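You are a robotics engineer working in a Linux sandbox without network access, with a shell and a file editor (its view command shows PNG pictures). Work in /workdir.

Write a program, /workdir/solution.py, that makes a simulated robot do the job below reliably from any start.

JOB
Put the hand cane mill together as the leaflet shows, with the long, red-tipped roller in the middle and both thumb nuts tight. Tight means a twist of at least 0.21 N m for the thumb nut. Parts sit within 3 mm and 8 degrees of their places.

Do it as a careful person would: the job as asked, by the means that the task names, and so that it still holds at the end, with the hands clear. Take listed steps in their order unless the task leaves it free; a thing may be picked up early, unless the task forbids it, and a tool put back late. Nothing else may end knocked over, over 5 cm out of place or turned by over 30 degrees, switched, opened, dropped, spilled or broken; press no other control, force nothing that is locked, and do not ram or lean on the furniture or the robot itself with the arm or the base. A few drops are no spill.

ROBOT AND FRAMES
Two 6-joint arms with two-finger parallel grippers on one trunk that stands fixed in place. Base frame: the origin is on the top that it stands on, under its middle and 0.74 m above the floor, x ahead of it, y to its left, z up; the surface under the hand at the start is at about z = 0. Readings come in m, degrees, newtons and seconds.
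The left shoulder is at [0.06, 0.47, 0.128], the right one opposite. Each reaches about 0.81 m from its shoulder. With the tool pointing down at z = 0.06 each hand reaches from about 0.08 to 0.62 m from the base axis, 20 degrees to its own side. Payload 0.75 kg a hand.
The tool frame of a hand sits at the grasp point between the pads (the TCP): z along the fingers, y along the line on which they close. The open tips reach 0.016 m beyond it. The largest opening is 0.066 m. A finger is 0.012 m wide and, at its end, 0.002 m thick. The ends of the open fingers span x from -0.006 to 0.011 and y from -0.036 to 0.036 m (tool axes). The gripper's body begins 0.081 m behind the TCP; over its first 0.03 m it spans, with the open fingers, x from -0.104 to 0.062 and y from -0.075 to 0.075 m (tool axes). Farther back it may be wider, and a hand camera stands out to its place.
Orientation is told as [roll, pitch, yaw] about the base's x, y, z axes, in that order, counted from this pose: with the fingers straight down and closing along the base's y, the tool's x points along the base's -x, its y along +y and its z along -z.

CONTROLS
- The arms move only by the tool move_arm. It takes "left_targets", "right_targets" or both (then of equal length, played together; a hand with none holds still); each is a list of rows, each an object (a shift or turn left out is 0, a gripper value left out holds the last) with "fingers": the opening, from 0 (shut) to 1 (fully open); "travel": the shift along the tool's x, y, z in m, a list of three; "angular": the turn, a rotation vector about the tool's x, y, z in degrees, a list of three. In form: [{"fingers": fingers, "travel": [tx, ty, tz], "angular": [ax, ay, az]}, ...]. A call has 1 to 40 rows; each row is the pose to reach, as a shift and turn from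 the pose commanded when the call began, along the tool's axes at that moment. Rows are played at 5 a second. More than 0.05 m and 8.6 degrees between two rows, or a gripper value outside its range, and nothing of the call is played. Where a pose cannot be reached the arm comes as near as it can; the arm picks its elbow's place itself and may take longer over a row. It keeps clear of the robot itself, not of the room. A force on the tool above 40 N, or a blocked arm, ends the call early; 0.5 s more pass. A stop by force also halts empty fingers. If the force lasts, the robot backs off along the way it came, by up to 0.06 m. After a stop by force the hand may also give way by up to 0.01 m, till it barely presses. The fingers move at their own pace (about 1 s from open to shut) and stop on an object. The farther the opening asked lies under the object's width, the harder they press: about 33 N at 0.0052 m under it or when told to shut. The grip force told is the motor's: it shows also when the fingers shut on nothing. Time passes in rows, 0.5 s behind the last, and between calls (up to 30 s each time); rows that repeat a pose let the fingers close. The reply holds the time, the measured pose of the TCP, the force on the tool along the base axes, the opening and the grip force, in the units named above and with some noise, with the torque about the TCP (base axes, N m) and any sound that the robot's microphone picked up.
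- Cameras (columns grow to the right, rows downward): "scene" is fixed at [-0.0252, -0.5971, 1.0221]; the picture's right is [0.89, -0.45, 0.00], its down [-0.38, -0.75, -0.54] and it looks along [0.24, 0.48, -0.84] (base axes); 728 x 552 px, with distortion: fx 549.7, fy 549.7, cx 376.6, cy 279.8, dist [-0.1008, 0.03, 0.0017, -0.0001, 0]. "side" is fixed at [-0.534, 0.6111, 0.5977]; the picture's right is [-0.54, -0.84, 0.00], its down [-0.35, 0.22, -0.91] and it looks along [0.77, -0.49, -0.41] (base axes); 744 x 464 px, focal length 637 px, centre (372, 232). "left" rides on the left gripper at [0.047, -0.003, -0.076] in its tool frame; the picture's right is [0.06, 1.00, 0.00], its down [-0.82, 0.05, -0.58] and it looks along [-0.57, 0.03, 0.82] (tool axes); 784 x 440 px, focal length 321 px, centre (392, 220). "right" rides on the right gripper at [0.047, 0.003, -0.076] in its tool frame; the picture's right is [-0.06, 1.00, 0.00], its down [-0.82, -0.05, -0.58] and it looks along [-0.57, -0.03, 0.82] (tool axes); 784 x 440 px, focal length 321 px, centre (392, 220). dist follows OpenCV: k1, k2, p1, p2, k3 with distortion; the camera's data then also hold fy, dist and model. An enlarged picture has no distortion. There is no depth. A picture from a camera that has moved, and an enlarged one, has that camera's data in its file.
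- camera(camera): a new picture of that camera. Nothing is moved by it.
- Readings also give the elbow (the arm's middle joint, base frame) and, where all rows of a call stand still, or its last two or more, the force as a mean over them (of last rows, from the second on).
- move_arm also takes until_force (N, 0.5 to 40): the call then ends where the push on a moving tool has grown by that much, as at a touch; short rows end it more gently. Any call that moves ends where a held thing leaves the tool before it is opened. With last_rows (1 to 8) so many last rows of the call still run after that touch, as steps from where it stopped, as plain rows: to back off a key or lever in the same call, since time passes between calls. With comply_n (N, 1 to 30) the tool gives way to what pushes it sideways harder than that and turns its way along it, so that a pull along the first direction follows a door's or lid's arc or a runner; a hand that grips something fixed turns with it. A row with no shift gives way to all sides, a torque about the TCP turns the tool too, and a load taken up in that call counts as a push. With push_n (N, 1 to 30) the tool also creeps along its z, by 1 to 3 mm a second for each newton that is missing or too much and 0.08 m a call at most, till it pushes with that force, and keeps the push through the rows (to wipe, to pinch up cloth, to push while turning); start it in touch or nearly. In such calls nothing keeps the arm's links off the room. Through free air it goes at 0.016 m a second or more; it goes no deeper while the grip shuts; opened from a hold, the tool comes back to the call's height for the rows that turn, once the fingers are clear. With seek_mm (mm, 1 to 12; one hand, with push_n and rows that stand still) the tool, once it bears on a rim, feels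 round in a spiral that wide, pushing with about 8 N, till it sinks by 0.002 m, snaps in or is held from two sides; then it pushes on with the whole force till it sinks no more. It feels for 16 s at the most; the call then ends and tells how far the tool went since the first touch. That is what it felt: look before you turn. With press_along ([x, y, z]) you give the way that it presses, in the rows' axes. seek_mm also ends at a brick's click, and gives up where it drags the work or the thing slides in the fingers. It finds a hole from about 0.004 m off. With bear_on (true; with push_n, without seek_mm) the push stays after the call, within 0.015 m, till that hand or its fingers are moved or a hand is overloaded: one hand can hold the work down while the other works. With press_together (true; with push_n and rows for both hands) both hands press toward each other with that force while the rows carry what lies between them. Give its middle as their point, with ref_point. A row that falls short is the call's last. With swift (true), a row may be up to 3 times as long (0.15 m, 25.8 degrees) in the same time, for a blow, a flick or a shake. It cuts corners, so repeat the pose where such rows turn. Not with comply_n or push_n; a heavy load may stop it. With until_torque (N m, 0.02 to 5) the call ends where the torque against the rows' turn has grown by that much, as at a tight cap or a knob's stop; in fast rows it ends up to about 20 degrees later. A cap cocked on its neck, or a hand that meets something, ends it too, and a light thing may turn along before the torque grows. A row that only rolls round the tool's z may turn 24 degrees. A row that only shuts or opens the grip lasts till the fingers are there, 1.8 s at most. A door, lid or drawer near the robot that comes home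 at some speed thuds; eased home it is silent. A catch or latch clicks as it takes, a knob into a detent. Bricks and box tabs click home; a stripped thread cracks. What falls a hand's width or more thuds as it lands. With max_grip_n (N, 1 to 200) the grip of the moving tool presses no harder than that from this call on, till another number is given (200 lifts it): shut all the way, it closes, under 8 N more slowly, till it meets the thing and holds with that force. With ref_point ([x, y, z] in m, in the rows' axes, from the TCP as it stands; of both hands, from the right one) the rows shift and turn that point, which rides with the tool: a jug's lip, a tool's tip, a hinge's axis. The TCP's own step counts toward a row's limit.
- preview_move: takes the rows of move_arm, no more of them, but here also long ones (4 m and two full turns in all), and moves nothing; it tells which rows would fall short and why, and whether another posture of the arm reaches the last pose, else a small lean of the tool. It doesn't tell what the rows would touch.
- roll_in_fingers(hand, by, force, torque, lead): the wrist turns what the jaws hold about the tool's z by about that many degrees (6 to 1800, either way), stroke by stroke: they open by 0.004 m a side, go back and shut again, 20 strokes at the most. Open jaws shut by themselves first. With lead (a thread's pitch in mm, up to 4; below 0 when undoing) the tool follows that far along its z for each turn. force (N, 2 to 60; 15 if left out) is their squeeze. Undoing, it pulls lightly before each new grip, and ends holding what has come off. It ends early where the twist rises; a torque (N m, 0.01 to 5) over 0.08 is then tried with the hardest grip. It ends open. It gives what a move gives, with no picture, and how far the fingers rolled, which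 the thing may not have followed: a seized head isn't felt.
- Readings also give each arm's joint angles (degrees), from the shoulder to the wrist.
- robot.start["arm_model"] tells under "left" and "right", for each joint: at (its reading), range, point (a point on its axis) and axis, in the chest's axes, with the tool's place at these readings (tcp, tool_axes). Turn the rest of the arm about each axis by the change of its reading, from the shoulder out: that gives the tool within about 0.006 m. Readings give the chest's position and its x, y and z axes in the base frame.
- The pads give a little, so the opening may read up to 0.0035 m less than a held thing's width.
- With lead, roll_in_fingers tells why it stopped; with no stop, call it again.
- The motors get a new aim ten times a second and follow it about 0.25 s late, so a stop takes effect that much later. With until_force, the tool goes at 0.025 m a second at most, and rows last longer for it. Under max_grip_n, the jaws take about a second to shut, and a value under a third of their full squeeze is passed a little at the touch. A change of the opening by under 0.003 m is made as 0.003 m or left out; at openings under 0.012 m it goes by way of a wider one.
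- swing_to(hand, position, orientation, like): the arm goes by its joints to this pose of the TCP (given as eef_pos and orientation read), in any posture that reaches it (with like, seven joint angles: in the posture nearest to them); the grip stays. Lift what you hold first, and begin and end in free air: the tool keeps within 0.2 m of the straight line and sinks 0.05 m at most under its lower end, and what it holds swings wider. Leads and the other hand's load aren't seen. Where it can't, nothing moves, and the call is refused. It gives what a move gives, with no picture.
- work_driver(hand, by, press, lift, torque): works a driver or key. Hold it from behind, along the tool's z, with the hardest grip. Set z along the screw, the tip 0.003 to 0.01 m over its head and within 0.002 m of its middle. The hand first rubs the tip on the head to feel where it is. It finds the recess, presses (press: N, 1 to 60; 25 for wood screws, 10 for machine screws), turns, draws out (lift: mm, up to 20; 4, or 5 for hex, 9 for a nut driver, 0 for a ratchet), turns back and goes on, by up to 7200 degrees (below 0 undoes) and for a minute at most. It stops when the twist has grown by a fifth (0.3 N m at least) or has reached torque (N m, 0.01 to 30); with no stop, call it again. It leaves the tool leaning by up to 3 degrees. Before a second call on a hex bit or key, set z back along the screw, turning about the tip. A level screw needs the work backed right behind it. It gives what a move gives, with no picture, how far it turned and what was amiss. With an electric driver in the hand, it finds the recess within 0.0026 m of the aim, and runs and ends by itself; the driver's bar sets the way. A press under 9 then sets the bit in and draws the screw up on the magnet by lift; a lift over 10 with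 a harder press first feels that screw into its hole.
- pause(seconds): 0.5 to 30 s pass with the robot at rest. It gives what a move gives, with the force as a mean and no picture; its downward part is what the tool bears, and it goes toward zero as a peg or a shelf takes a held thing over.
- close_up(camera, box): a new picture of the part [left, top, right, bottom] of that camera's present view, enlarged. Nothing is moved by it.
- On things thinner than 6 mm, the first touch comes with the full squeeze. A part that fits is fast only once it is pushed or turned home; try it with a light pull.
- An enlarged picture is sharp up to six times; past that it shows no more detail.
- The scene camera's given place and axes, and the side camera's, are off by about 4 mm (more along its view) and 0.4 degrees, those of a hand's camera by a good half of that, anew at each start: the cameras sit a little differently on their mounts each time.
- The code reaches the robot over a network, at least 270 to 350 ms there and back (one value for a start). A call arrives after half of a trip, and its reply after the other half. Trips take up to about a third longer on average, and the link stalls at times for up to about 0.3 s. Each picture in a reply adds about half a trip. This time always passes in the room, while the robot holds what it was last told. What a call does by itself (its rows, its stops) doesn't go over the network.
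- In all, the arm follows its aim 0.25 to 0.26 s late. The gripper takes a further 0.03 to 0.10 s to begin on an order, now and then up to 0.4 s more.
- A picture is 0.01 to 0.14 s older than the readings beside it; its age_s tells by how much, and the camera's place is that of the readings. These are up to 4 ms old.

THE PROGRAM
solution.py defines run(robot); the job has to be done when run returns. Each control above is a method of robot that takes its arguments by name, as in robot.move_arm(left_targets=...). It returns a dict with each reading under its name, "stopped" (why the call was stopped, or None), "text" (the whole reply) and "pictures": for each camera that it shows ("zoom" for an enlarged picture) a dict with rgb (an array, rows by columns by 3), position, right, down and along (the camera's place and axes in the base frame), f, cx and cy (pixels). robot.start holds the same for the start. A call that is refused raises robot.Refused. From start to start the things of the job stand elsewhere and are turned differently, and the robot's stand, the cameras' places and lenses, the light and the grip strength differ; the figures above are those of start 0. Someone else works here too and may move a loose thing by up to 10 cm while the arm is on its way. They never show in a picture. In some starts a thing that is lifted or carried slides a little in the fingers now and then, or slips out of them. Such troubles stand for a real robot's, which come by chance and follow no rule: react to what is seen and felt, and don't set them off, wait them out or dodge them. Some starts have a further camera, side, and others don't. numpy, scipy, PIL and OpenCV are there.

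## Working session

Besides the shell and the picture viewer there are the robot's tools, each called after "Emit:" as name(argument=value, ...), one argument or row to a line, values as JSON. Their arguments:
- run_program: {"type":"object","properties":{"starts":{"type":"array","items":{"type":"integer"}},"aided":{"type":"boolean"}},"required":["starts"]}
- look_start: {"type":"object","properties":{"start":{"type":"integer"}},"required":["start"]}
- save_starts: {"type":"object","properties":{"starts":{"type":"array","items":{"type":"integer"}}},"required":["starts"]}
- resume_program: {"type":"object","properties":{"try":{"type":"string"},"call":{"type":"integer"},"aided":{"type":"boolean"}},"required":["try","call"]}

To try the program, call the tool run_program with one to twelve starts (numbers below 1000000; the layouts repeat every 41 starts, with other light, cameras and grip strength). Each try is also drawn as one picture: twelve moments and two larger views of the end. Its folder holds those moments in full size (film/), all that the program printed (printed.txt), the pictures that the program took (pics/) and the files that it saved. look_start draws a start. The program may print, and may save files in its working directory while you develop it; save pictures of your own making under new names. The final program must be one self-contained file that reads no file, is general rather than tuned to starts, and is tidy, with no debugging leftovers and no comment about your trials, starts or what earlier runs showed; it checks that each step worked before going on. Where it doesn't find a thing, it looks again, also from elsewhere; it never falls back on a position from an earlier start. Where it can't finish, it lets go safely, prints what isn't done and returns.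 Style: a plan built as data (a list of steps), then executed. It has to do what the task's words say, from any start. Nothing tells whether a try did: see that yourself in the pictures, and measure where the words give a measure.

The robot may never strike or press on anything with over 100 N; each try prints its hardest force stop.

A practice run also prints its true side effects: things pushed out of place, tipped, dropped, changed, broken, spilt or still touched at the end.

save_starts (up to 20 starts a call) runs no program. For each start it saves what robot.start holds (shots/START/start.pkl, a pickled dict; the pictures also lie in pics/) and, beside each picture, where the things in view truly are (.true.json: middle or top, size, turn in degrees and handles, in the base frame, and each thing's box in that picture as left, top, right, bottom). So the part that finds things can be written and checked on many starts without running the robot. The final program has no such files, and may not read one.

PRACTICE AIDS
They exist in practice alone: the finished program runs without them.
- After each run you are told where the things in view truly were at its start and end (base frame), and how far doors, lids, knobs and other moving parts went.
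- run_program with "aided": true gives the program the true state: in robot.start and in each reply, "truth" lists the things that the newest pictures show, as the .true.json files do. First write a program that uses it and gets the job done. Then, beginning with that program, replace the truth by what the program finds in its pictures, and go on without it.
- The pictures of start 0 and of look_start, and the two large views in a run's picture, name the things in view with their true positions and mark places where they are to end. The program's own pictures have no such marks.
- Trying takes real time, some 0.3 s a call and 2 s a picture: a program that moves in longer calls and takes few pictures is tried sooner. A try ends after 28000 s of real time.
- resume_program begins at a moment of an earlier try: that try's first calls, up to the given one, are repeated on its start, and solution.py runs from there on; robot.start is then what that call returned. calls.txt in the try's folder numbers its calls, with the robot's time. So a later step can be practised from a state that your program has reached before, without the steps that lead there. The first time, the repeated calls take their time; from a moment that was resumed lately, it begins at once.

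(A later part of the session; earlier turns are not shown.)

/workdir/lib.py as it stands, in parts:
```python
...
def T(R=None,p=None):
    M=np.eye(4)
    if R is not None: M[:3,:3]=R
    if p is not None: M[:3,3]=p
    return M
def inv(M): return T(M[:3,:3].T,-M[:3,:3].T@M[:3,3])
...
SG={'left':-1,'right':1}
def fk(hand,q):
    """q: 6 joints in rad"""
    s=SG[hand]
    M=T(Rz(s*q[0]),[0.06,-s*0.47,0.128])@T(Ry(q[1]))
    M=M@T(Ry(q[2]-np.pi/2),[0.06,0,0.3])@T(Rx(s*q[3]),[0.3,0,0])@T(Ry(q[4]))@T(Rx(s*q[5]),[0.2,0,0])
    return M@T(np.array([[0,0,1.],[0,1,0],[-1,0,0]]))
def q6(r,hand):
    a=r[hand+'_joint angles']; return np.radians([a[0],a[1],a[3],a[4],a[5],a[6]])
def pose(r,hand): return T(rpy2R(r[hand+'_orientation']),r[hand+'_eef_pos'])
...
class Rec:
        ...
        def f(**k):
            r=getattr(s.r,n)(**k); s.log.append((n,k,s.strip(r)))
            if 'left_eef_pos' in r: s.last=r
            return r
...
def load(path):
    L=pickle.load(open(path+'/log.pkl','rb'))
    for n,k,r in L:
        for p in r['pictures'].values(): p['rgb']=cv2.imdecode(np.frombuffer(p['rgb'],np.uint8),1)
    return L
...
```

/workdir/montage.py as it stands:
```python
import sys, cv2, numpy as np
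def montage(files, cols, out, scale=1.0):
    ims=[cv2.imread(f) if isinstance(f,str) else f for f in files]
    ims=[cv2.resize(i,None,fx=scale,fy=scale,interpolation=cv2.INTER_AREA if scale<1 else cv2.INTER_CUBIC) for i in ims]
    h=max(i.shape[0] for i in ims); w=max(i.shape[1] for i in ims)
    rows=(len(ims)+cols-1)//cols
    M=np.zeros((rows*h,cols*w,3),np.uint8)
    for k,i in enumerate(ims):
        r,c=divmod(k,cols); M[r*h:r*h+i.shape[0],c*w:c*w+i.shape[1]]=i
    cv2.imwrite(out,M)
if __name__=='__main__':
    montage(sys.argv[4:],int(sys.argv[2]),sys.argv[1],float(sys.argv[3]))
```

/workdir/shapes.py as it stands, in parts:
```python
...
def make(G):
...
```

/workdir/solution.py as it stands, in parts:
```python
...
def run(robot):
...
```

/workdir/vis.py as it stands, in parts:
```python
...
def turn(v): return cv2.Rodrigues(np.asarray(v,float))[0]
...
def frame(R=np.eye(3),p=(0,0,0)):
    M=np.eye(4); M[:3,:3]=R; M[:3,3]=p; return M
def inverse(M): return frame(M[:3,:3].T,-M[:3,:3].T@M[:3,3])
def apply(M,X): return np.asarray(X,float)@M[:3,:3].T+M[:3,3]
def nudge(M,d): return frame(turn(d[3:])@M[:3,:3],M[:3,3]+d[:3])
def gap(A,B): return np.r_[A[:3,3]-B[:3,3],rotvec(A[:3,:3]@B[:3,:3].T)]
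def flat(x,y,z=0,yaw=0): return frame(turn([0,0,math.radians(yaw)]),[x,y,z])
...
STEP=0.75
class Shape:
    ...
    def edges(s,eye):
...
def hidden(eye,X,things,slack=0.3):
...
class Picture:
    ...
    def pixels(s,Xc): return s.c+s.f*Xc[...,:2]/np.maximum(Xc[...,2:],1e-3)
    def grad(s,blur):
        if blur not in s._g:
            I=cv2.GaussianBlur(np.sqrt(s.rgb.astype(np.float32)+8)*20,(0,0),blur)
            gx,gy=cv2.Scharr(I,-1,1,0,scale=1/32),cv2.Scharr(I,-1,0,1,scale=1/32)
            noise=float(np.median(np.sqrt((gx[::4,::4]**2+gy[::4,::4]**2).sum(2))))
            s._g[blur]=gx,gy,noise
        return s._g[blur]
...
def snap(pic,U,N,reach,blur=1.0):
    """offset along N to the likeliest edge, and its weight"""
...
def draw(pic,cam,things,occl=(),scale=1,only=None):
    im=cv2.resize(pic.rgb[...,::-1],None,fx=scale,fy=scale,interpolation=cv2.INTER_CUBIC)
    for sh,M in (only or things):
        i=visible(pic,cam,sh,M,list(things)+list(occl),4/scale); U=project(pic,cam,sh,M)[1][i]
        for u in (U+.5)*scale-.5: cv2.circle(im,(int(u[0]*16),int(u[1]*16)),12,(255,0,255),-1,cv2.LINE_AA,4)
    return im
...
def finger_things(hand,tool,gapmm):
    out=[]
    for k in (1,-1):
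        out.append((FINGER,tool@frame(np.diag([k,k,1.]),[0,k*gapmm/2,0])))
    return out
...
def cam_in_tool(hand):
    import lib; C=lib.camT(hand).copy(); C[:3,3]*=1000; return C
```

View /workdir/start0/pics/000_scene.png

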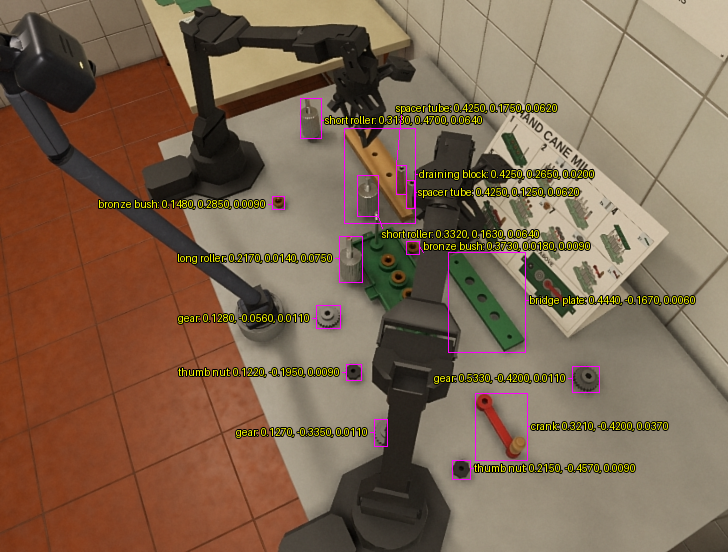

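```bash
cd /workdir; cat solution.py; cat geo.py; cat geo2.py; ls runs runs/012_start3 | head -60; ls tmp | head -50
```

```text
import sys; sys.path.insert(0,'/workdir')
from lib import *
def run(robot):
    R=Rec(robot); C={}; rng=np.random.default_rng(1)
    th=robot.start['truth']; pl=[t for t in th if t['name']=='bridge plate'][0]['centre']
    park={h:T(toolR(-SG[h]*20),[0.33,-SG[h]*0.6,0.25]) for h in SG}
    for h in ('left','right'):
        C[h]=pose(robot.start,h); C[h][:3,:3]=R0; C[h][2,3]=0.26; R.swing_to(hand=h,position=list(C[h][:3,3]),orientation=[0,0,0])
    for h in SG: C[h],r=play(R,h,C[h],jrows(h,C[h],park[h]))
    for c in ('scene','side'): R.camera(camera=c)
    for h in SG:
        s=SG[h]; n=0
        while n<45:
            X=np.array([0.3,pl[1],0.03]) if n%3 else np.array([rng.uniform(0.2,0.42),-s*rng.uniform(0.1,0.4),0.0])
            X[:2]+=rng.uniform(-.05,.05,2)
            Rt=rv(np.r_[rng.normal(size=2)*(0.35 if n%2 else 0.0),0])@toolR(rng.uniform(-180,180)); a=np.radians(rng.uniform(12,22)); d=rng.uniform(0.24,0.38)
            G=T(Rt,X-Rt@(np.array([0.047,0,-0.076])+d*np.array([-np.sin(a),0,np.cos(a)])))
            q=ik(h,G)
            if q is None or G[2,3]<0.2 or G[0,3]>0.46 or G[0,3]<0.14 or Rt[2,2]>-0.7 or not(-60<np.degrees(q[0])<73) or (q<LIM[:,0]+.1).any() or (q>LIM[:,1]-.1).any() or q[4]<0.4 or q[2]<0.35: continue
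            P=jrows(h,C[h],G)
            if min(p[2,3] for p in P)<0.195: continue
            rows=[{'travel':list((inv(C[h])@p)[:3,3]),'angular':list(np.degrees(logR((inv(C[h])@p)[:3,:3])))} for p in P[:40]]
            t=R.preview_move(**{h+'_targets':rows})['text']
            if 'short' in t: print(t[-150:]); continue
            C[h],r=play(R,h,C[h],P+[P[-1]]*2); R.camera(camera=h); n+=1
            if 'out of reach' in r['text']: print('LOST',h,n)
        C[h],r=play(R,h,C[h],jrows(h,C[h],park[h]))
    R.save()
import lib,pickle,json,vis,shapes,sys
from vis import *
from montage import montage
np.set_printoptions(suppress=True,linewidth=200,precision=2)
G=dict(shapes.G); S=shapes.make(G)
# views: list of dict(pics, cam, fingers)
views=[]
L=lib.load('runs/007_start2'); truth=L[0][2]['truth']
for n,k,r in L:
    if n=='camera': views.append(dict(pics=[Picture(r['pictures'][k['camera']])],hand=k['camera']))
    if n=='close_up': views[-1]['pics'].append(Picture(r['pictures']['zoom']))
L=lib.load('runs/010_start2')
for c in ('side','scene'): views.append(dict(pics=[Picture(r['pictures']['zoom']) for n,k,r in L if n=='close_up' and k['camera']==c],hand=None))
bodies=[['mill',flat(300,146,0,0),np.array([20,20,.01,1e-5,1e-5,.05])]]
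for t in truth:
    n=t['name']; x,y,z=np.array(t['centre'])*1000; sg=np.array([.3,.3,.05,1e-4,1e-4,.02])
    if t['tilt']>5 and n!='long roller': continue
    M=flat(x,y,22 if n=='spacer tube' else 0,t['yaw'])
    if n=='long roller': M=flat(x,y,24,159)@frame(turn([0,np.pi/2,0]))@flat(0,0,-75,float(0)); sg=np.array([.3,.3,.3,.2,.2,.2])
    if n=='crank': M=M@flat(-51.5,0,0,0)
    if n=='spacer tube': sg[2:5]=[.3,.01,.01]
    bodies.append([n,M,sg])
for b in bodies: b.append(b[1].copy())
def things(): return [(S[b[0]],b[1]) for b in bodies]
def occl(v): return finger_things(v['hand'],v['cam']@inverse(cam_in_tool(v['hand'])),66) if v['hand'] else []
for v in views:
    v['cam']=v['pics'][0].read.copy(); pic=v['pics'][0]
    for scale,reach,rolls in ((4,50,(-4,-2,0,2,4)),(2,10,(-1,0,1))):
        best=(-1,)
        for a in rolls:
            v2=dict(v,cam=v['cam']@frame(turn([0,0,np.radians(a if v['hand'] else 0)]))); Us=[]
            for sh,M in things():
                i=visible(pic,v2['cam'],sh,M,things()+occl(v2),3); _,U,N,_,W,_=project(pic,v2['cam'],sh,M); Us.append(np.c_[U[i],N[i],W[i]])
            A=np.concatenate(Us); sc,d=sweep(pic,A[:,:2],A[:,2:4],A[:,4],reach,scale)
            if sc>best[0]: best=(sc,v2['cam']@frame(turn([d[1]/pic.f/1.2,-d[0]/pic.f/1.2,0] if v['hand'] else [d[1]/pic.f,-d[0]/pic.f,0])))
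        v['cam']=best[1]
    print(v['hand'],round(best[0],2),np.degrees(gap(v['cam'],pic.read)[3:]))
for v in views:
    for p in v['pics']: p._g={}
pickle.dump((views,bodies),open('tmp/geo0.pkl','wb'))
montage([draw(views[j]['pics'][0],views[j]['cam'],things(),occl(views[j])) for j in (0,6,15,16,17,18)],2,'tmp/m3.png')
import lib,pickle,json,vis,shapes,sys
from vis import *
from montage import montage
import scipy.sparse as sp
np.set_printoptions(suppress=True,linewidth=200,precision=2)
G=dict(shapes.G); S=shapes.make(G)
views,bodies=pickle.load(open(sys.argv[1],'rb'))
if 'geo0' in sys.argv[1]: views=[v for j,v in enumerate(views) if j not in (15,16)]
def things(): return [(S[b[0]],b[1]) for b in bodies]
def occl(v): return finger_things(v['hand'],v['cam']@inverse(cam_in_tool(v['hand'])),66) if v['hand'] else []
def score(v,pic,sh,M,reach=6,scale=2):
    i=visible(pic,v['cam'],sh,M,[(sh,M)]+occl(v),3); _,U,N,_,W,_=project(pic,v['cam'],sh,M)
    return sweep(pic,U[i],N[i],W[i],reach,scale)[0] if len(i)>5 else 0
if 'geo0' in sys.argv[1]:
  for b in bodies:
    if b[0]=='long roller':
        c=[(score(views[6],views[6]['pics'][0],S[b[0]],flat(257,477,24,a)@frame(turn([0,np.pi/2,0]))@flat(0,0,-75)),a) for a in range(160,220,2)]; a=max(c)[1]; print(max(c))
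        b[1]=flat(257,477,24,a)@frame(turn([0,np.pi/2,0]))@flat(0,0,-75); b[3]=b[1].copy(); b[2]=np.array([3,3,3,.2,.2,.2])
keys=[k for k in G if k not in ('floor_z','sp_w','sp_x','bl_r','bl_p','bl_0','g_ro','g_ri','pl_h','g_h','b_h','tu_h')]
G0=dict(G)
nv,nb,ng=len(views),len(bodies),len(keys); n=6*nv+6*nb+ng
for it,(reach,free) in enumerate(eval(sys.argv[3])):
    vis.NOSOLID=True; SD={}
    if free:
        for k in keys:
            s2=shapes.make({**G,k:G[k]+1e-4}); SD[k]={m:s2[m] for m in S if s2[m].P.shape==S[m].P.shape and (np.abs(s2[m].P-S[m].P).max()>0 or s2[m].walls!=S[m].walls)}
    vis.NOSOLID=False
    H=np.zeros((n,n)); g=np.zeros(n); stats=[]
    for iv,v in enumerate(views):
        cam=v['cam']; res=[]
        for pic in v['pics']:
            for ib,b in enumerate(bodies):
                sh,M=S[b[0]],b[1]; i=visible(pic,cam,sh,M,things()+occl(v),5)
                if len(i)<4: continue
                P,U,N,Lp,W,Xc=project(pic,cam,sh,M); P,U,N,W,Xc=P[i],U[i],N[i],W[i],Xc[i]
                mm=pic.f/np.median(Xc[:,2]); rc=float(np.clip(reach*mm,1.0,14)) if reach<1 else float(np.clip(reach*mm,reach,14))
                d,q=snap(pic,U,N,rc); w=W*q*np.clip(1-(d/(2*rc))**2,0,1)**2/(1+(0.1*mm/0.3)**2)
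                gc=np.c_[N,-(N*Xc[:,:2]).sum(1)/Xc[:,2]]*pic.f/Xc[:,2:]; gw=gc@cam[:3,:3].T; X=apply(M,P)
                J=[-gw,-np.cross(X-cam[:3,3],gw),gw,np.cross(X-M[:3,3],gw)]; idx=[*range(6*iv,6*iv+6),*range(6*nv+6*ib,6*nv+6*ib+6)]
                for ik,k in enumerate(keys):
                    if free and b[0] in SD[k]:
                        P2=SD[k][b[0]].edges(apply(inverse(M),cam[:3,3]))[0]
                        if len(P2)==len(Lp): J.append((((P2[i]-P)/1e-4@M[:3,:3].T)*gw).sum(1)[:,None]); idx.append(6*nv+6*nb+ik)
                J=np.hstack(J); H[np.ix_(idx,idx)]+=J.T@(J*w[:,None]); g[idx]+=J.T@(w*d); res.append(np.c_[d,w])
            pic._g={}
        res=np.concatenate(res); stats.append(np.sqrt((res[:,0]**2*res[:,1]).sum()/res[:,1].sum()))
        sg=np.array([15,15,15,.1,.1,.1]); a=slice(6*iv,6*iv+6); H[a,a]+=np.diag(1/sg**2); g[a]-=gap(cam,v['pics'][0].read)/sg**2
    for ib,b in enumerate(bodies):
        a=slice(6*nv+6*ib,6*nv+6*ib+6); H[a,a]+=np.diag(1/b[2]**2); g[a]-=gap(b[1],b[3])/b[2]**2
    a=slice(6*nv+6*nb,n); H[a,a]+=np.eye(ng)*(0.3 if free else 1e8)
    x=np.linalg.solve(H,g)
    for iv,v in enumerate(views): v['cam']=nudge(v['cam'],x[6*iv:6*iv+6])
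    for ib,b in enumerate(bodies): b[1]=nudge(b[1],x[6*nv+6*ib:6*nv+6*ib+6])
    for ik,k in enumerate(keys): G[k]+=x[6*nv+6*nb+ik]
    S=shapes.make(G); print(it,np.array(stats),flush=True)
sd=np.sqrt(np.diag(np.linalg.inv(H)))[6*nv+6*nb:]
print(' '.join(f'{k}={G[k]:.2f}({s:.2f})' for k,s in zip(keys,sd)))
for b in bodies: print(b[0],gap(b[1],b[3])*[1,1,1,57.3,57.3,57.3])
json.dump({k:float(v) for k,v in G.items()},open('geom.json','w')); pickle.dump((views,bodies),open(sys.argv[2],'wb'))
runs:
003_start2
004_start9
005_start0
006_start0
007_start2
008_start2
009_start26
010_start2
011_start2
012_start17
012_start3

runs/012_start3:
calls.txt
film
film.png
log.pkl
pics
printed.txt
solution.py
geo0.pkl
geo1.pkl
geo2.pkl
m.png
m2.png
m3.png
```

```bash
cd /workdir; ls runs/012_start3/pics | head -12; cat montage.py; python3 - <<'E'
import lib,cv2
from montage import montage
L=lib.load('runs/012_start3')
P=[r['pictures'][k['camera']] for n,k,r in L if n=='camera']
print(len(P))
montage([P[i]['rgb'][...,::-1].copy() for i in (3,4,10,50,52,55)],2,'tmp/m.png')
print([ (t['name'],t['centre'],t['yaw'],t['tilt']) for t in L[0][2]['truth']])
E
```

```text
000_left.json
000_left.png
000_right.json
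000_right.png
000_scene.json
000_scene.png
000_side.json
000_side.png
008_scene.json
008_scene.png
009_side.json
009_side.png
import sys, cv2, numpy as np
def montage(files, cols, out, scale=1.0):
    ims=[cv2.imread(f) if isinstance(f,str) else f for f in files]
    ims=[cv2.resize(i,None,fx=scale,fy=scale,interpolation=cv2.INTER_AREA if scale<1 else cv2.INTER_CUBIC) for i in ims]
    h=max(i.shape[0] for i in ims); w=max(i.shape[1] for i in ims)
    rows=(len(ims)+cols-1)//cols
    M=np.zeros((rows*h,cols*w,3),np.uint8)
    for k,i in enumerate(ims):
        r,c=divmod(k,cols); M[r*h:r*h+i.shape[0],c*w:c*w+i.shape[1]]=i
    cv2.imwrite(out,M)
if __name__=='__main__':
    montage(sys.argv[4:],int(sys.argv[2]),sys.argv[1],float(sys.argv[3]))
92
[('bronze bush', [0.337, 0.299, 0.009], -28.0, 0), ('short roller', [0.51, 0.262, 0.064], -41.0, 0), ('gear', [0.114, -0.116, 0.011], -138.0, 0), ('bronze bush', [0.1, -0.031, 0.009], 95.0, 0), ('long roller', [0.29, 0.158, 0.075], 177.0, 0), ('gear', [0.382, -0.231, 0.011], -100.0, 0), ('bronze bush', [0.191, 0.099, 0.009], 44.0, 0), ('short roller', [0.277, 0.445, 0.064], 122.0, 0), ('gear', [0.187, -0.405, 0.011], -5.0, 0), ('spacer tube', [0.425, 0.175, 0.062], -90.0, 0), ('spacer tube', [0.425, 0.125, 0.062], -90.0, 0), ('bridge plate', [0.434, -0.048, 0.006], -79.0, 0), ('crank', [0.194, -0.053, 0.037], 77.0, 0), ('thumb nut', [0.197, -0.198, 0.009], -109.0, 0), ('thumb nut', [0.46, -0.384, 0.009], -144.0, 0), ('draining block', [0.425, 0.265, 0.02], -90.0, 0)]
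```

View /workdir/tmp/m.png

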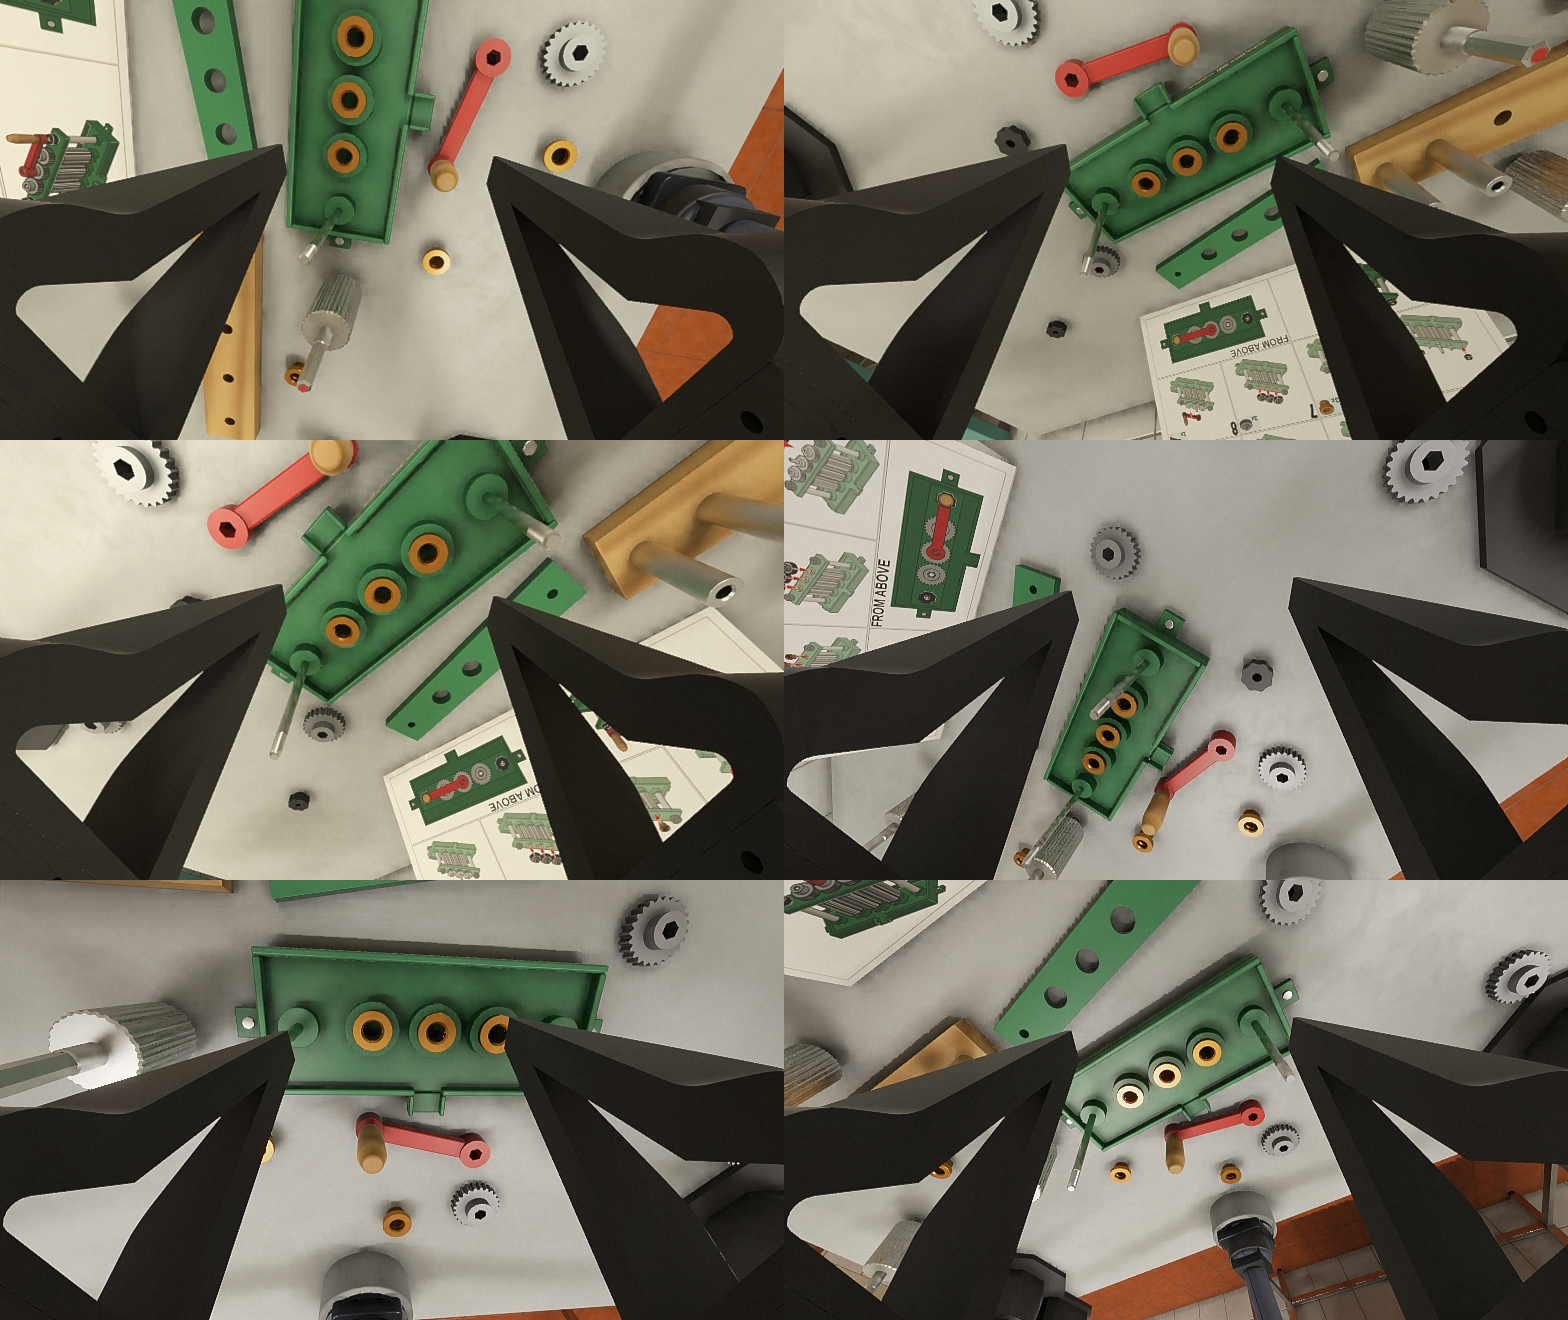

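```bash
mkdir -p /workdir/old && cd /workdir && cp vis.py shapes.py old/ && cat > fit.py <<'E'
from vis import *
RNG=np.random.default_rng(0)
def skew(v): return np.array([[0,-v[2],v[1]],[v[2],0,-v[0]],[-v[1],v[0],0.]])
def oriented(pic,blur):
    key=('o',blur)
    if key not in pic._g:
        if blur==1:
            gx,gy,noise=pic.grad(1.0); s=np.ones((1,3),np.float32)
            xx,yy,xy=(cv2.transform(a,s) for a in (gx*gx,gy*gy,gx*gy))
            F=np.dstack([xx-yy,2*xy])/(xx+yy+9*max(noise,0.7)**2)[...,None]
        else:
            F=cv2.GaussianBlur(oriented(pic,1),(0,0),blur*0.9)*(0.6*blur)
            F/=np.sqrt(1+F[...,:1]**2+F[...,1:]**2)
        pic._g[key]=F
    return pic._g[key]
def outline(pic,shape,A,blockers,most):
    """visible edge points of the shape at pose A in the camera's frame"""
    P,D,W=shape.edges(inverse(A)[:3,3]); X=apply(A,P); U=pic.pixels(X)
    L=np.linalg.norm(pic.pixels(X+STEP*D@A[:3,:3].T)-U,axis=1)
    ok=(X[:,2]>20)&(U>3).all(1)&(U<(pic.w-4,pic.h-4)).all(1)&(W>0)
    spacing=max(2.5,(L*ok).sum()/most/2)
    k=np.floor(np.cumsum(np.minimum(L,spacing)*ok)/spacing+1e-6); i=np.flatnonzero(ok&(np.diff(k,prepend=0)>0))
    i=i[~hidden(np.zeros(3),X[i],[(shape,A)]+blockers)]
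    return P[i],D[i],W[i],spacing
def linearise(pic,P,D,A):
    X=apply(A,P); U=pic.pixels(X); t=pic.pixels(X+0.01*D@A[:3,:3].T)-U
    N=np.c_[-t[:,1],t[:,0]]/(np.linalg.norm(t,axis=1,keepdims=True)+1e-12)
    G=np.zeros((len(X),2,3)); G[:,0,0]=G[:,1,1]=1; G[:,:,2]=-X[:,:2]/X[:,2:]; G*=pic.f/X[:,2,None,None]
    return U,N,np.concatenate([G,np.cross((X-A[:3,3])[:,None],G)],2)
def search(pic,P,D,W,A,L,keep=3):
    U,N,J=linearise(pic,P,D,A); J=J@L; Jn=np.einsum('ni,nik->nk',N,J); H=Jn.T@Jn/len(U); spread=math.sqrt(np.trace(H))
    if spread<1: return [np.zeros(6)]
    K=(np.c_[N[:,0]**2-N[:,1]**2,2*N[:,0]*N[:,1]]*(W/W.sum())[:,None]).ravel().astype(np.float32)
    Jf=J.reshape(-1,6).T.astype(np.float32); Uf=U.ravel().astype(np.float32)
    blur=int(2**np.clip(round(math.log2(spread/4)),0,3))
    count=int(np.clip(4*np.prod(np.sqrt(1+16*np.linalg.eigvalsh(H)/blur**2)),300,12000))
    Z=RNG.normal(size=(count,6))*1.2; Z[0]=0
    for b in [blur]*2+[b for b in (4,4,2,2,1,1) if b<blur or b==1]:
        F=oriented(pic,b); V=(Z.astype(np.float32)@Jf+Uf).reshape(len(Z),-1,2)
        s=cv2.remap(F,V,None,cv2.INTER_LINEAR).reshape(len(Z),-1)@K-0.004*(Z*Z).sum(1)
        top=Z[np.argsort(-s)[:150]]; Y=top@np.linalg.cholesky(H+1e-9*np.eye(6)); far=np.ones(len(top),bool); best=[]
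        while far.any() and len(best)<12:
            i=far.argmax(); best.append(top[i]); far&=np.linalg.norm(Y-Y[i],axis=1)>1.2*b
        best=np.array(best); C=np.linalg.cholesky(np.linalg.inv(4*np.eye(6)+H*4/b**2))
        Z=np.r_[best,np.repeat(best,900//len(best),0)+RNG.normal(size=(900//len(best)*len(best),6))@C.T]
    return best[:keep]
def refine(views,A,L,z,reaches):
    for reach in reaches:
        H=np.zeros((6,6)); g=np.zeros(6); hit=all_=0
        for pic,P,D,W,spacing in views:
            U,N,J=linearise(pic,P,D,nudge(A,L@z)); J=np.einsum('ni,nik->nk',N,J)
            r=reach*max(1,pic.f/np.median(apply(A,P)[:,2])/6)
            d,q=snap(pic,U,N,r); w=W*q*np.clip(1-(d/(2*r))**2,0,1)**2
            hit+=w.sum(); all_+=W.sum(); w=w*min(1,spacing/5)*(reaches[-1]/r)**2
            H+=J.T@(J*w[:,None]); g+=J.T@(w*d)
        z=z+np.linalg.solve(L.T@H@L+np.eye(6),L.T@g-z)
    return z,H,hit/all_
def measure(pics,shape,A,S,blockers,most=160):
    """fit the shape's edges; A and S: expected pose in the camera's frame and its covariance"""
    L=np.linalg.cholesky(S+1e-12*np.eye(6))
    def seen(z,most): return [v for v in ((pic,*outline(pic,shape,nudge(A,L@z),blockers,most)) for pic in pics) if len(v[1])>=10]
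    views=seen(np.zeros(6),most)
    if not views: return None
    pic,P,D,W,_=views[0]; fits=[refine(views[:1],A,L,z,(1.5,1,0.8)) for z in search(pic,P,D,W,A,L)]
    z=max(fits,key=lambda f:f[2]-0.004*f[0]@f[0])[0]
    views=seen(z,2*most)
    if not views: return None
    z,H,support=refine(views,A,L,z,(1.5,1.2,1,0.8,0.8))
    return dict(A=nudge(A,L@z),H=H,support=support,z=z,length=sum(v[3].sum()*v[4] for v in views))
def relative(cam,M):
    """twist of the body in the camera's frame per twist of camera and of body in the world"""
    R=np.kron(np.eye(2),cam[:3,:3].T); C=np.eye(6); C[:3,3:]=-skew(M[:3,3]-cam[:3,3])
    return -R@C,R
E
cat > cal1.py <<'E'
import lib,pickle,sys,time,shapes
from fit import *
from montage import montage
np.set_printoptions(suppress=True,linewidth=200,precision=2)
S=shapes.make(shapes.G); run=sys.argv[1]
L=lib.load(run); truth=L[0][2]['truth']
def tpose(t):
    n=t['name']; x,y,z=np.array(t['centre'])*1000; M=flat(x,y,22 if n=='spacer tube' else 0,t['yaw'])
    return M@flat(-51.5,0,0,0) if n=='crank' else M
bodies=[[t['name'],tpose(t)] for t in truth if t['name'] in S and t['tilt']<3]
yb=[t for t in truth if t['name']=='draining block'][0]['centre'][1]*1000
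bodies.insert(0,['mill',flat(300,yb-315,0,0)])
nb=len(bodies); P=np.zeros((6*nb+6,6*nb+6))
for i,b in enumerate(bodies): P[6+6*i:12+6*i,6+6*i:12+6*i]=np.diag(np.array([15,15,.05,1e-4,1e-4,.1] if i==0 else [.3,.3,.05,1e-4,1e-4,.01])**2)
out=[]; ims=[]; t0=time.time()
for n,k,r in L:
    if 'left_eef_pos' in r: last=r
    if n!='camera': continue
    h=k['camera']; pic=Picture(r['pictures'][h]); cam=pic.read.copy(); hand=h in('left','right')
    P[:6]=0; P[:,:6]=0; P[:6,:6]=np.diag(np.array([8,8,8,.05,.05,.05] if hand else [5,5,5,.01,.01,.01])**2)
    fing=finger_things(h,inverse(cam_in_tool(h)),66) if hand else []
    def blockers(i): return [(S[b[0]],inverse(cam)@b[1]) for j,b in enumerate(bodies) if j!=i]+fing
    size=[]
    for i,b in enumerate(bodies):
        o=outline(pic,S[b[0]],inverse(cam)@b[1],fing,100); size.append(o[2].sum()*o[3])
    rep=[]
    for i in np.argsort(size)[::-1]:
        b=bodies[i]
        if size[i]<60: break
        B=np.zeros((6,len(P))); B[:,:6],B[:,6+6*i:12+6*i]=relative(cam,b[1]); A=inverse(cam)@b[1]
        N=np.diag(np.array([.1,.1,.1,.002,.002,.002])**2); Sg=B@P@B.T+N
        m=measure([pic],S[b[0]],A,Sg,blockers(i))
        if not m: continue
        rep.append(f"{b[0][:6]} {m['support']:.2f}/{np.linalg.norm(m['z']):.1f}")
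        if m['support']<0.35 or np.linalg.norm(m['z'])>5: rep[-1]+='X'; continue
        G=P@B.T@np.linalg.inv(Sg); x=G@gap(m['A'],A); P=P-G@(Sg-np.linalg.inv(np.linalg.inv(Sg)+m['H']))@G.T
        cam=nudge(cam,x[:6])
        for j,c in enumerate(bodies): c[1]=nudge(c[1],x[6+6*j:12+6*j])
    d=gap(cam,pic.read)*[1,1,1,57.3,57.3,57.3]
    if len(out)%9==0 or len(out)<2: print(h,d,np.sqrt(np.diag(P)[:6])*[1,1,1,57.3,57.3,57.3],rep[:6])
    out.append(dict(hand=h,cam=cam,read=pic.read,cov=P[:6,:6].copy(),q=lib.q6(last,h) if hand else None,tool=lib.pose(last,h) if hand else None,rep=rep))
    if len(out) in (1,2,4,20,52,70): ims.append(draw(pic,cam,[(S[b[0]],b[1]) for b in bodies],[(s,cam@M) for s,M in fing]))
print(time.time()-t0,gap(bodies[0][1],np.eye(4)))
pickle.dump(out,open('tmp/cal_'+run.split('start')[-1]+'.pkl','wb')); montage(ims,2,'tmp/m.png')
E
export OMP_NUM_THREADS=1 OPENBLAS_NUM_THREADS=1; (python3 cal1.py runs/012_start17 > tmp/o17.txt 2>&1 &) ; sleep 5; python3 cal1.py runs/012_start3; sleep 3; cat tmp/o17.txt
```

```text
scene [ 1.36 -0.48  5.64  0.09  0.02  0.09] [1.99 1.64 2.53 0.1  0.12 0.06] ['mill 0.50/0.5', 'bridge 0.77/0.8', 'draini 0.73/0.3', 'crank 0.53/0.8', 'long r 0.39/0.6', 'short  0.49/0.2']
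side [-0.07 -1.22 -0.78 -0.21  0.04  0.26] [1.18 0.76 1.35 0.06 0.08 0.06] ['mill 0.54/0.5', 'draini 0.81/0.7', 'short  0.53/0.3', 'long r 0.48/0.2', 'short  0.46/0.9', 'bridge 0.61/0.4']
left [-4.91 -3.24  2.82  0.02 -0.54  4.49] [0.44 0.5  0.34 0.09 0.08 0.06] ['mill 0.66/1.7', 'long r 0.36/1.1', 'bridge 0.84/0.7', 'draini 0.81/0.7']
left [-6.06 -3.83  2.08 -0.41 -1.78  5.  ] [0.54 0.48 0.26 0.07 0.09 0.04] ['mill 0.65/2.1', 'bridge 0.83/0.6', 'draini 0.81/0.6', 'crank 0.63/1.5', 'spacer 0.56/0.3', 'spacer 0.57/0.3']
left [-4.87 -2.34  2.23 -0.24 -0.33  4.58] [0.48 0.61 0.33 0.1  0.09 0.06] ['mill 0.67/1.8', 'bridge 0.84/0.7', 'draini 0.87/0.2', 'long r 0.45/1.3', 'spacer 0.84/0.1']
left [-5.78 -3.65  2.17 -0.33 -1.78  4.91] [0.43 0.41 0.2  0.07 0.08 0.04] ['mill 0.64/2.1', 'bridge 0.83/1.3', 'draini 0.80/0.7', 'spacer 0.60/0.7', 'spacer 0.49/0.4', 'crank 0.62/0.2']
left [-2.83  2.11  1.9  -0.01  0.6   4.03] [0.48 0.38 0.4  0.08 0.08 0.05] ['mill 0.65/1.5', 'crank 0.63/0.9', 'bronze 0.65/1.7', 'bridge 0.65/0.6', 'gear 0.65/0.1', 'gear 0.53/0.2']
right [ 4.01  2.31 -0.34 -1.14 -1.05  0.44] [0.76 0.65 0.39 0.1  0.11 0.05] ['mill 0.63/0.7', 'bridge 0.86/1.1', 'crank 0.64/0.4', 'long r 0.61/0.7', 'bronze 0.67/0.2', 'bronze 0.66/0.4']
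right [ 0.   -3.07 -2.67 -1.5  -0.92  1.06] [0.45 0.36 0.22 0.07 0.08 0.05] ['mill 0.70/0.9', 'bridge 0.86/1.0', 'crank 0.66/1.3', 'gear 0.65/0.3', 'gear 0.66/0.2', 'gear 0.65/0.2']
right [ 2.3  -3.54 -3.97 -1.4  -1.14  0.8 ] [0.55 0.49 0.27 0.07 0.09 0.03] ['mill 0.65/1.0', 'bridge 0.85/0.7', 'crank 0.67/0.4', 'draini 0.81/0.5', 'spacer 0.60/0.7', 'spacer 0.50/0.4']
right [ 5.09 -1.79 -1.65 -1.53 -0.9   0.84] [0.51 0.38 0.21 0.06 0.1  0.04] ['mill 0.70/1.1', 'bridge 0.84/1.6', 'long r 0.65/0.8', 'gear 0.72/0.3', 'thumb  0.76/0.2']
right [ 0.42 -2.01 -4.52 -1.52 -1.26  1.13] [0.55 0.49 0.27 0.08 0.09 0.04] ['mill 0.67/1.0', 'bridge 0.82/1.1', 'crank 0.69/0.9', 'bronze 0.65/0.4', 'gear 0.64/0.1', 'thumb  0.75/0.2']
16.857953786849976 [299.96 -49.88   0.04  -0.     0.     0.  ]
scene [ 0.62 -0.56 -0.61  0.19 -0.07 -0.32] [4.18 3.81 4.31 0.12 0.15 0.11] ['mill 0.49/0.2', 'draini 0.39/0.4', 'bridge 0.70/0.7', 'long r 0.05/0.3X', 'short  0.35/0.5X', 'short  0.10/0.1X']
side [-1.45 -5.35  2.31 -0.03  0.24  0.11] [1.32 1.14 1.43 0.06 0.09 0.05] ['mill 0.49/0.6', 'crank 0.68/1.5', 'bridge 0.77/0.5', 'long r 0.55/0.3', 'draini 0.64/0.2', 'short  0.47/0.3']
left [-6.35  2.89  9.77 -3.12  2.24  0.9 ] [0.61 0.5  0.62 0.09 0.12 0.06] ['mill 0.55/2.0', 'bridge 0.75/1.5', 'draini 0.79/0.3', 'gear 0.60/0.5', 'crank 0.53/0.4']
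left [-4.93  6.38  6.8  -2.66  2.48 -0.89] [0.57 0.52 0.31 0.07 0.09 0.04] ['mill 0.55/1.8', 'bridge 0.77/0.8', 'draini 0.75/0.9', 'spacer 0.36/0.6', 'spacer 0.41/0.2', 'short  0.61/1.1']
left [-5.63  4.18  9.9  -2.94  2.34  0.33] [0.61 0.51 0.41 0.08 0.11 0.05] ['mill 0.58/2.0', 'bridge 0.79/0.8', 'draini 0.81/0.6', 'crank 0.39/0.4', 'gear 0.56/0.5', 'spacer 0.69/0.3']
left [-3.9   7.83  4.86 -2.72  2.76 -0.05] [0.5  0.34 0.33 0.06 0.09 0.05] ['mill 0.57/1.9', 'bridge 0.78/1.0', 'crank 0.63/0.2', 'bronze 0.52/0.8', 'gear 0.44/0.3', 'gear 0.49/0.4']
left [-3.65  2.21 11.08 -2.86  2.66  0.05] [0.54 0.44 0.35 0.07 0.11 0.05] ['mill 0.58/2.0', 'bridge 0.76/1.7', 'crank 0.64/0.5', 'spacer 0.36/0.3', 'draini 0.72/0.4']
right [ 5.89 -3.92 -6.07  0.42  4.75  2.09] [0.9  0.74 0.49 0.11 0.12 0.05] ['mill 0.66/2.0', 'bridge 0.85/2.4', 'long r 0.81/0.6', 'bronze 0.63/0.6', 'bronze 0.66/0.4', 'gear 0.55/0.2']
right [ 2.27 -9.95  0.42  1.53  4.12  0.86] [0.51 0.38 0.32 0.07 0.09 0.05] ['mill 0.71/2.0', 'bridge 0.88/1.1', 'crank 0.73/0.4', 'gear 0.64/0.5', 'gear 0.68/0.2', 'thumb  0.71/0.1']
right [  4.36 -10.09   1.89   1.32   3.8    1.58] [0.51 0.36 0.27 0.05 0.08 0.03] ['mill 0.64/2.0', 'bridge 0.84/0.4', 'draini 0.82/0.7', 'crank 0.72/0.7', 'spacer 0.61/0.7', 'spacer 0.46/0.2']
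right [ 6.73 -8.95  2.09  2.02  4.17  1.43] [0.53 0.45 0.21 0.07 0.1  0.05] ['mill 0.69/2.2', 'bridge 0.88/0.3', 'crank 0.72/1.2']
right [  4.69 -10.    -2.53   0.73   3.6    0.29] [0.64 0.54 0.37 0.09 0.12 0.05] ['mill 0.68/1.8', 'bridge 0.82/0.9', 'crank 0.71/0.7', 'bronze 0.69/0.5', 'gear 0.64/0.6']
15.78536343574524 [299.91 -49.99   0.15  -0.     0.    -0.  ]
```

```bash
cd /workdir && cat > cal2.py <<'E'
import lib,pickle,sys
from fit import *
np.set_printoptions(suppress=True,linewidth=200,precision=2)
def fkmm(h,q):
    M=lib.fk(h,q); M[:3,3]*=1000; return M
def jac(h,q,c):
    M=fkmm(h,q); C=inverse(M)@c
    return np.array([gap(fkmm(h,q+1e-5*e)@C,c)/1e-5 for e in np.eye(6)]).T
def about(p,c): 
    B=np.eye(6); B[:3,3:]=-skew(c[:3,3]-p); return B
def basis(o,kinds):
    h=o['hand']; q=o['q']; c=o['read']; M=fkmm(h,q); J=jac(h,q,c); B=[]; sg=[]; R=np.kron(np.eye(2),M[:3,:3])
    Jt=jac(h,q,M); Jw=jac(h,q,M@frame(p=[0,0,-110]))
    for k in kinds:
        if k=='J': B.append(J); sg+=[.05]*6
        if k=='W': B.append(about(M[:3,3],c)); sg+=[10]*3+[.05]*3
        if k=='T': B.append(R); sg+=[3]*3+[.05]*3
        if k=='t': B.append(R); sg+=[2]*3+[.005]*3
        if k=='G': B.append(J*(Jw[2]/300)); sg+=[.03]*6
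        if k=='S': B.append(J*np.sign(Jw[2])*(np.abs(Jw[2])>3)); sg+=[.01]*6
        if k=='E': B+= [J*np.sin(q),J*np.cos(q)]; sg+=[.01]*12
        if k=='B': B.append(J*o['dir']); sg+=[.01]*6
        if k=='A':
            Ra=np.kron(np.eye(2),turn([0,0,lib.SG[h]*q[0]])); B.append(about(M[:3,3],c)@Ra); sg+=[10]*3+[.05]*3
        if k=='L':
            for x in (M[:3,3]-[300,0,200])/300: B.append(about(M[:3,3],c)*x); sg+=[5]*3+[.02]*3
    return np.hstack(B),np.array(sg)
U=np.array([1,1,1,57.3,57.3,57.3])
def data(s,h):
    O=[o for o in pickle.load(open(f'tmp/cal_{s}.pkl','rb')) if o['hand']==h]
    for a,b in zip([O[0]]+O,O): b['dir']=np.sign(b['q']-a['q'])
    return [o for o in O if np.sqrt(o['cov'][3,3])<.004]
def solve(O,kinds):
    A=[];y=[];W=[]
    for o in O:
        B,sg=basis(o,kinds); A.append(B*sg); y.append(gap(o['cam'],o['read'])); W.append(np.linalg.inv(np.linalg.cholesky(o['cov']+np.diag(np.array([.3,.3,.3,.001,.001,.001])**2))))
    Aw=np.vstack([w@a for w,a in zip(W,A)]); yw=np.concatenate([w@a for w,a in zip(W,y)])
    H=Aw.T@Aw+np.eye(len(sg)); x=np.linalg.solve(H,Aw.T@yw); r=np.array([b-a@x for a,b in zip(A,y)])
    return x*sg,r,((yw-Aw@x)**2).sum()+x@x+np.linalg.slogdet(H)[1]
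if __name__=='__main__':
  for kinds in sys.argv[1:]:
    print(kinds)
    for s in (3,17):
        for h in ('left','right'):
            O=data(s,h); x,r,ev=solve(O,kinds); print('  ',s,h,len(O),np.sqrt((r**2).mean(0))*U,round(ev))
E
python3 cal2.py Jt Wt JT JWt JWtG JWtGS JWtB JWtE JWtL JWtA
```

```text
Jt
   3 left 44 [1.01 0.64 0.65 0.09 0.2  0.07] 416
   3 right 42 [1.12 1.18 0.79 0.11 0.15 0.04] 671
   17 left 43 [2.38 1.69 1.44 0.18 0.32 0.1 ] 1340
   17 right 42 [1.85 0.94 0.54 0.15 0.17 0.07] 1102
Wt
   3 left 44 [1.37 1.18 0.77 0.44 0.35 0.26] 3481
   3 right 42 [1.18 0.7  1.39 0.24 0.42 0.28] 3279
   17 left 43 [2.01 1.56 2.89 0.47 0.54 0.56] 8580
   17 right 42 [2.46 2.05 3.19 1.14 0.87 0.65] 24255
JT
   3 left 44 [1.   0.64 0.65 0.09 0.2  0.07] 420
   3 right 42 [1.12 1.18 0.79 0.11 0.15 0.04] 682
   17 left 43 [2.38 1.69 1.44 0.18 0.32 0.1 ] 1346
   17 right 42 [1.85 0.94 0.54 0.15 0.17 0.07] 1113
JWt
   3 left 44 [1.06 0.58 0.7  0.1  0.2  0.06] 333
   3 right 42 [0.4  0.31 0.46 0.05 0.07 0.02] 206
   17 left 43 [1.56 0.87 0.7  0.12 0.3  0.08] 377
   17 right 42 [0.39 0.36 0.43 0.06 0.06 0.04] 251
JWtG
   3 left 44 [1.07 0.56 0.69 0.1  0.2  0.06] 351
   3 right 42 [0.37 0.3  0.45 0.05 0.07 0.02] 220
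   17 left 43 [1.49 0.83 0.68 0.11 0.28 0.08] 374
   17 right 42 [0.39 0.34 0.39 0.06 0.06 0.05] 256
JWtGS
   3 left 44 [1.07 0.56 0.69 0.1  0.2  0.06] 363
   3 right 42 [0.36 0.3  0.45 0.05 0.06 0.02] 232
   17 left 43 [1.49 0.83 0.68 0.11 0.28 0.08] 386
   17 right 42 [0.4  0.33 0.39 0.06 0.06 0.04] 268
JWtB
   3 left 44 [1.06 0.58 0.69 0.1  0.2  0.06] 379
   3 right 42 [0.4  0.3  0.44 0.05 0.07 0.02] 253
   17 left 43 [1.55 0.86 0.7  0.12 0.3  0.08] 416
   17 right 42 [0.39 0.35 0.43 0.06 0.06 0.04] 297
JWtE
   3 left 44 [1.05 0.54 0.67 0.09 0.2  0.07] 380
   3 right 42 [0.37 0.29 0.44 0.05 0.06 0.02] 248
   17 left 43 [1.51 0.81 0.7  0.12 0.29 0.09] 411
   17 right 42 [0.38 0.31 0.4  0.06 0.06 0.04] 273
JWtL
   3 left 44 [0.96 0.56 0.59 0.09 0.18 0.05] 394
   3 right 42 [0.36 0.25 0.35 0.05 0.06 0.02] 267
   17 left 43 [1.26 0.78 0.69 0.12 0.25 0.08] 387
   17 right 42 [0.35 0.35 0.37 0.06 0.06 0.04] 295
JWtA
   3 left 44 [1.02 0.6  0.69 0.1  0.19 0.06] 359
   3 right 42 [0.36 0.26 0.42 0.05 0.07 0.02] 226
   17 left 43 [1.34 0.79 0.69 0.11 0.26 0.08] 361
   17 right 42 [0.38 0.36 0.42 0.06 0.06 0.04] 257
```

```bash
cd /workdir && cat > cal3.py <<'E'
from cal2 import *
import cal2
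def basis(o,kinds):
    h=o['hand']; q=o['q']; c=o['read']; M=fkmm(h,q); J=jac(h,q,c); R=np.kron(np.eye(2),M[:3,:3]); Jw=jac(h,q,M@frame(p=[0,0,-110]))
    B=[J,about(np.array([60,-470*lib.SG[h],0.]),c),R]; sg=[.04]*6+[3]*3+[.01]*3+[2]*3+[.005]*3
    if 'G' in kinds: B.append((J*(Jw[2]/300))[:,1:5]); sg+=[.02]*4
    return np.hstack(B),np.array(sg)
cal2.basis=basis
for s in (3,17):
  for h in ('left','right'):
    O=data(s,h); x,r,ev=solve(O,''); e=np.linalg.norm(r[:,3:],axis=1)*57.3
    print(s,h,[(i,round(v,2),O[i]['rep'][:3]) for i,v in enumerate(e) if v>.4])
    O=[o for o,v in zip(O,e) if v<.4]
    for k in ('','G'):
        x,r,ev=solve(O,k); print('  ',np.sqrt((r**2).mean(0))*U,round(ev),'J',x[:6]*57.3,'base',x[6:12]*U,'mount',x[12:18]*U,x[18:]*57.3)
E
python3 cal3.py
```

```text
3 left [(23, np.float64(0.42), ['short  0.55/1.3', 'draini 0.83/2.9', 'short  0.49/1.1']), (38, np.float64(1.24), ['draini 0.87/2.8', 'short  0.46/1.5', 'short  0.36/2.9'])]
   [0.47 0.44 0.58 0.07 0.1  0.05] 244 J [ 0.38 -0.16  0.17 -1.29 -0.89  4.74] base [-2.44 -0.45 -0.22  0.01 -0.02 -0.02] mount [ 1.83  0.99 -2.62  0.02 -0.35 -0.1 ] []
   [0.47 0.44 0.56 0.07 0.09 0.05] 257 J [ 0.39 -0.3   0.34 -1.3  -0.9   4.75] base [-2.28 -0.67 -0.18 -0.01 -0.02 -0.02] mount [ 1.84  0.99 -2.45  0.02 -0.35 -0.1 ] [-0.06  0.1  -0.15 -0.28]
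3 right []
   [0.36 0.26 0.36 0.05 0.07 0.02] 169 J [ 0.47 -0.49  0.35 -1.71  0.56 -0.6 ] base [ 2.73  1.27 -0.14 -0.21  0.31  0.03] mount [-2.03 -1.89  0.99  0.09 -0.1   0.01] []
   [0.37 0.25 0.37 0.05 0.07 0.02] 183 J [ 0.46 -0.45  0.55 -1.71  0.55 -0.6 ] base [ 2.69  1.19 -0.26 -0.23  0.32  0.03] mount [-2.01 -1.9   0.82  0.09 -0.11  0.01] [ 0.04  0.21  0.12 -0.11]
17 left [(5, np.float64(0.59), ['long r 0.56/1.7', 'draini 0.84/0.7', 'bronze 0.29/0.9X']), (13, np.float64(0.72), ['draini 0.69/1.2', 'long r 0.46/1.8', 'spacer 0.42/1.3']), (28, np.float64(1.62), ['short  0.45/2.0', 'draini 0.82/2.0', 'short  0.07/0.3X'])]
   [0.62 0.45 0.4  0.08 0.11 0.06] 245 J [-1.04  0.03 -0.08  3.69 -0.89 -0.44] base [-3.51  3.94  0.52 -0.36 -0.05  0.07] mount [ 3.5  -2.35 -3.02 -0.07 -0.03  0.04] []
   [0.61 0.44 0.39 0.08 0.11 0.06] 255 J [-1.04  0.18  0.18  3.7  -0.92 -0.43] base [-3.48  4.11  1.14 -0.37 -0.07  0.06] mount [ 3.46 -2.33 -2.64 -0.06 -0.02  0.04] [ 0.06  0.26 -0.37 -0.36]
17 right []
   [0.41 0.35 0.38 0.05 0.06 0.04] 209 J [-1.33  0.08  0.56  4.81  0.56 -2.1 ] base [ 6.2  -4.    0.    0.22 -0.47 -0.08] mount [-2.27 -0.86  1.1  -0.17 -0.04 -0.02] []
   [0.41 0.35 0.37 0.05 0.06 0.04] 222 J [-1.33  0.1   0.84  4.81  0.55 -2.1 ] base [ 6.24 -3.98 -0.07  0.21 -0.46 -0.08] mount [-2.26 -0.86  1.01 -0.17 -0.04 -0.02] [ 0.02  0.26  0.   -0.12]
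```

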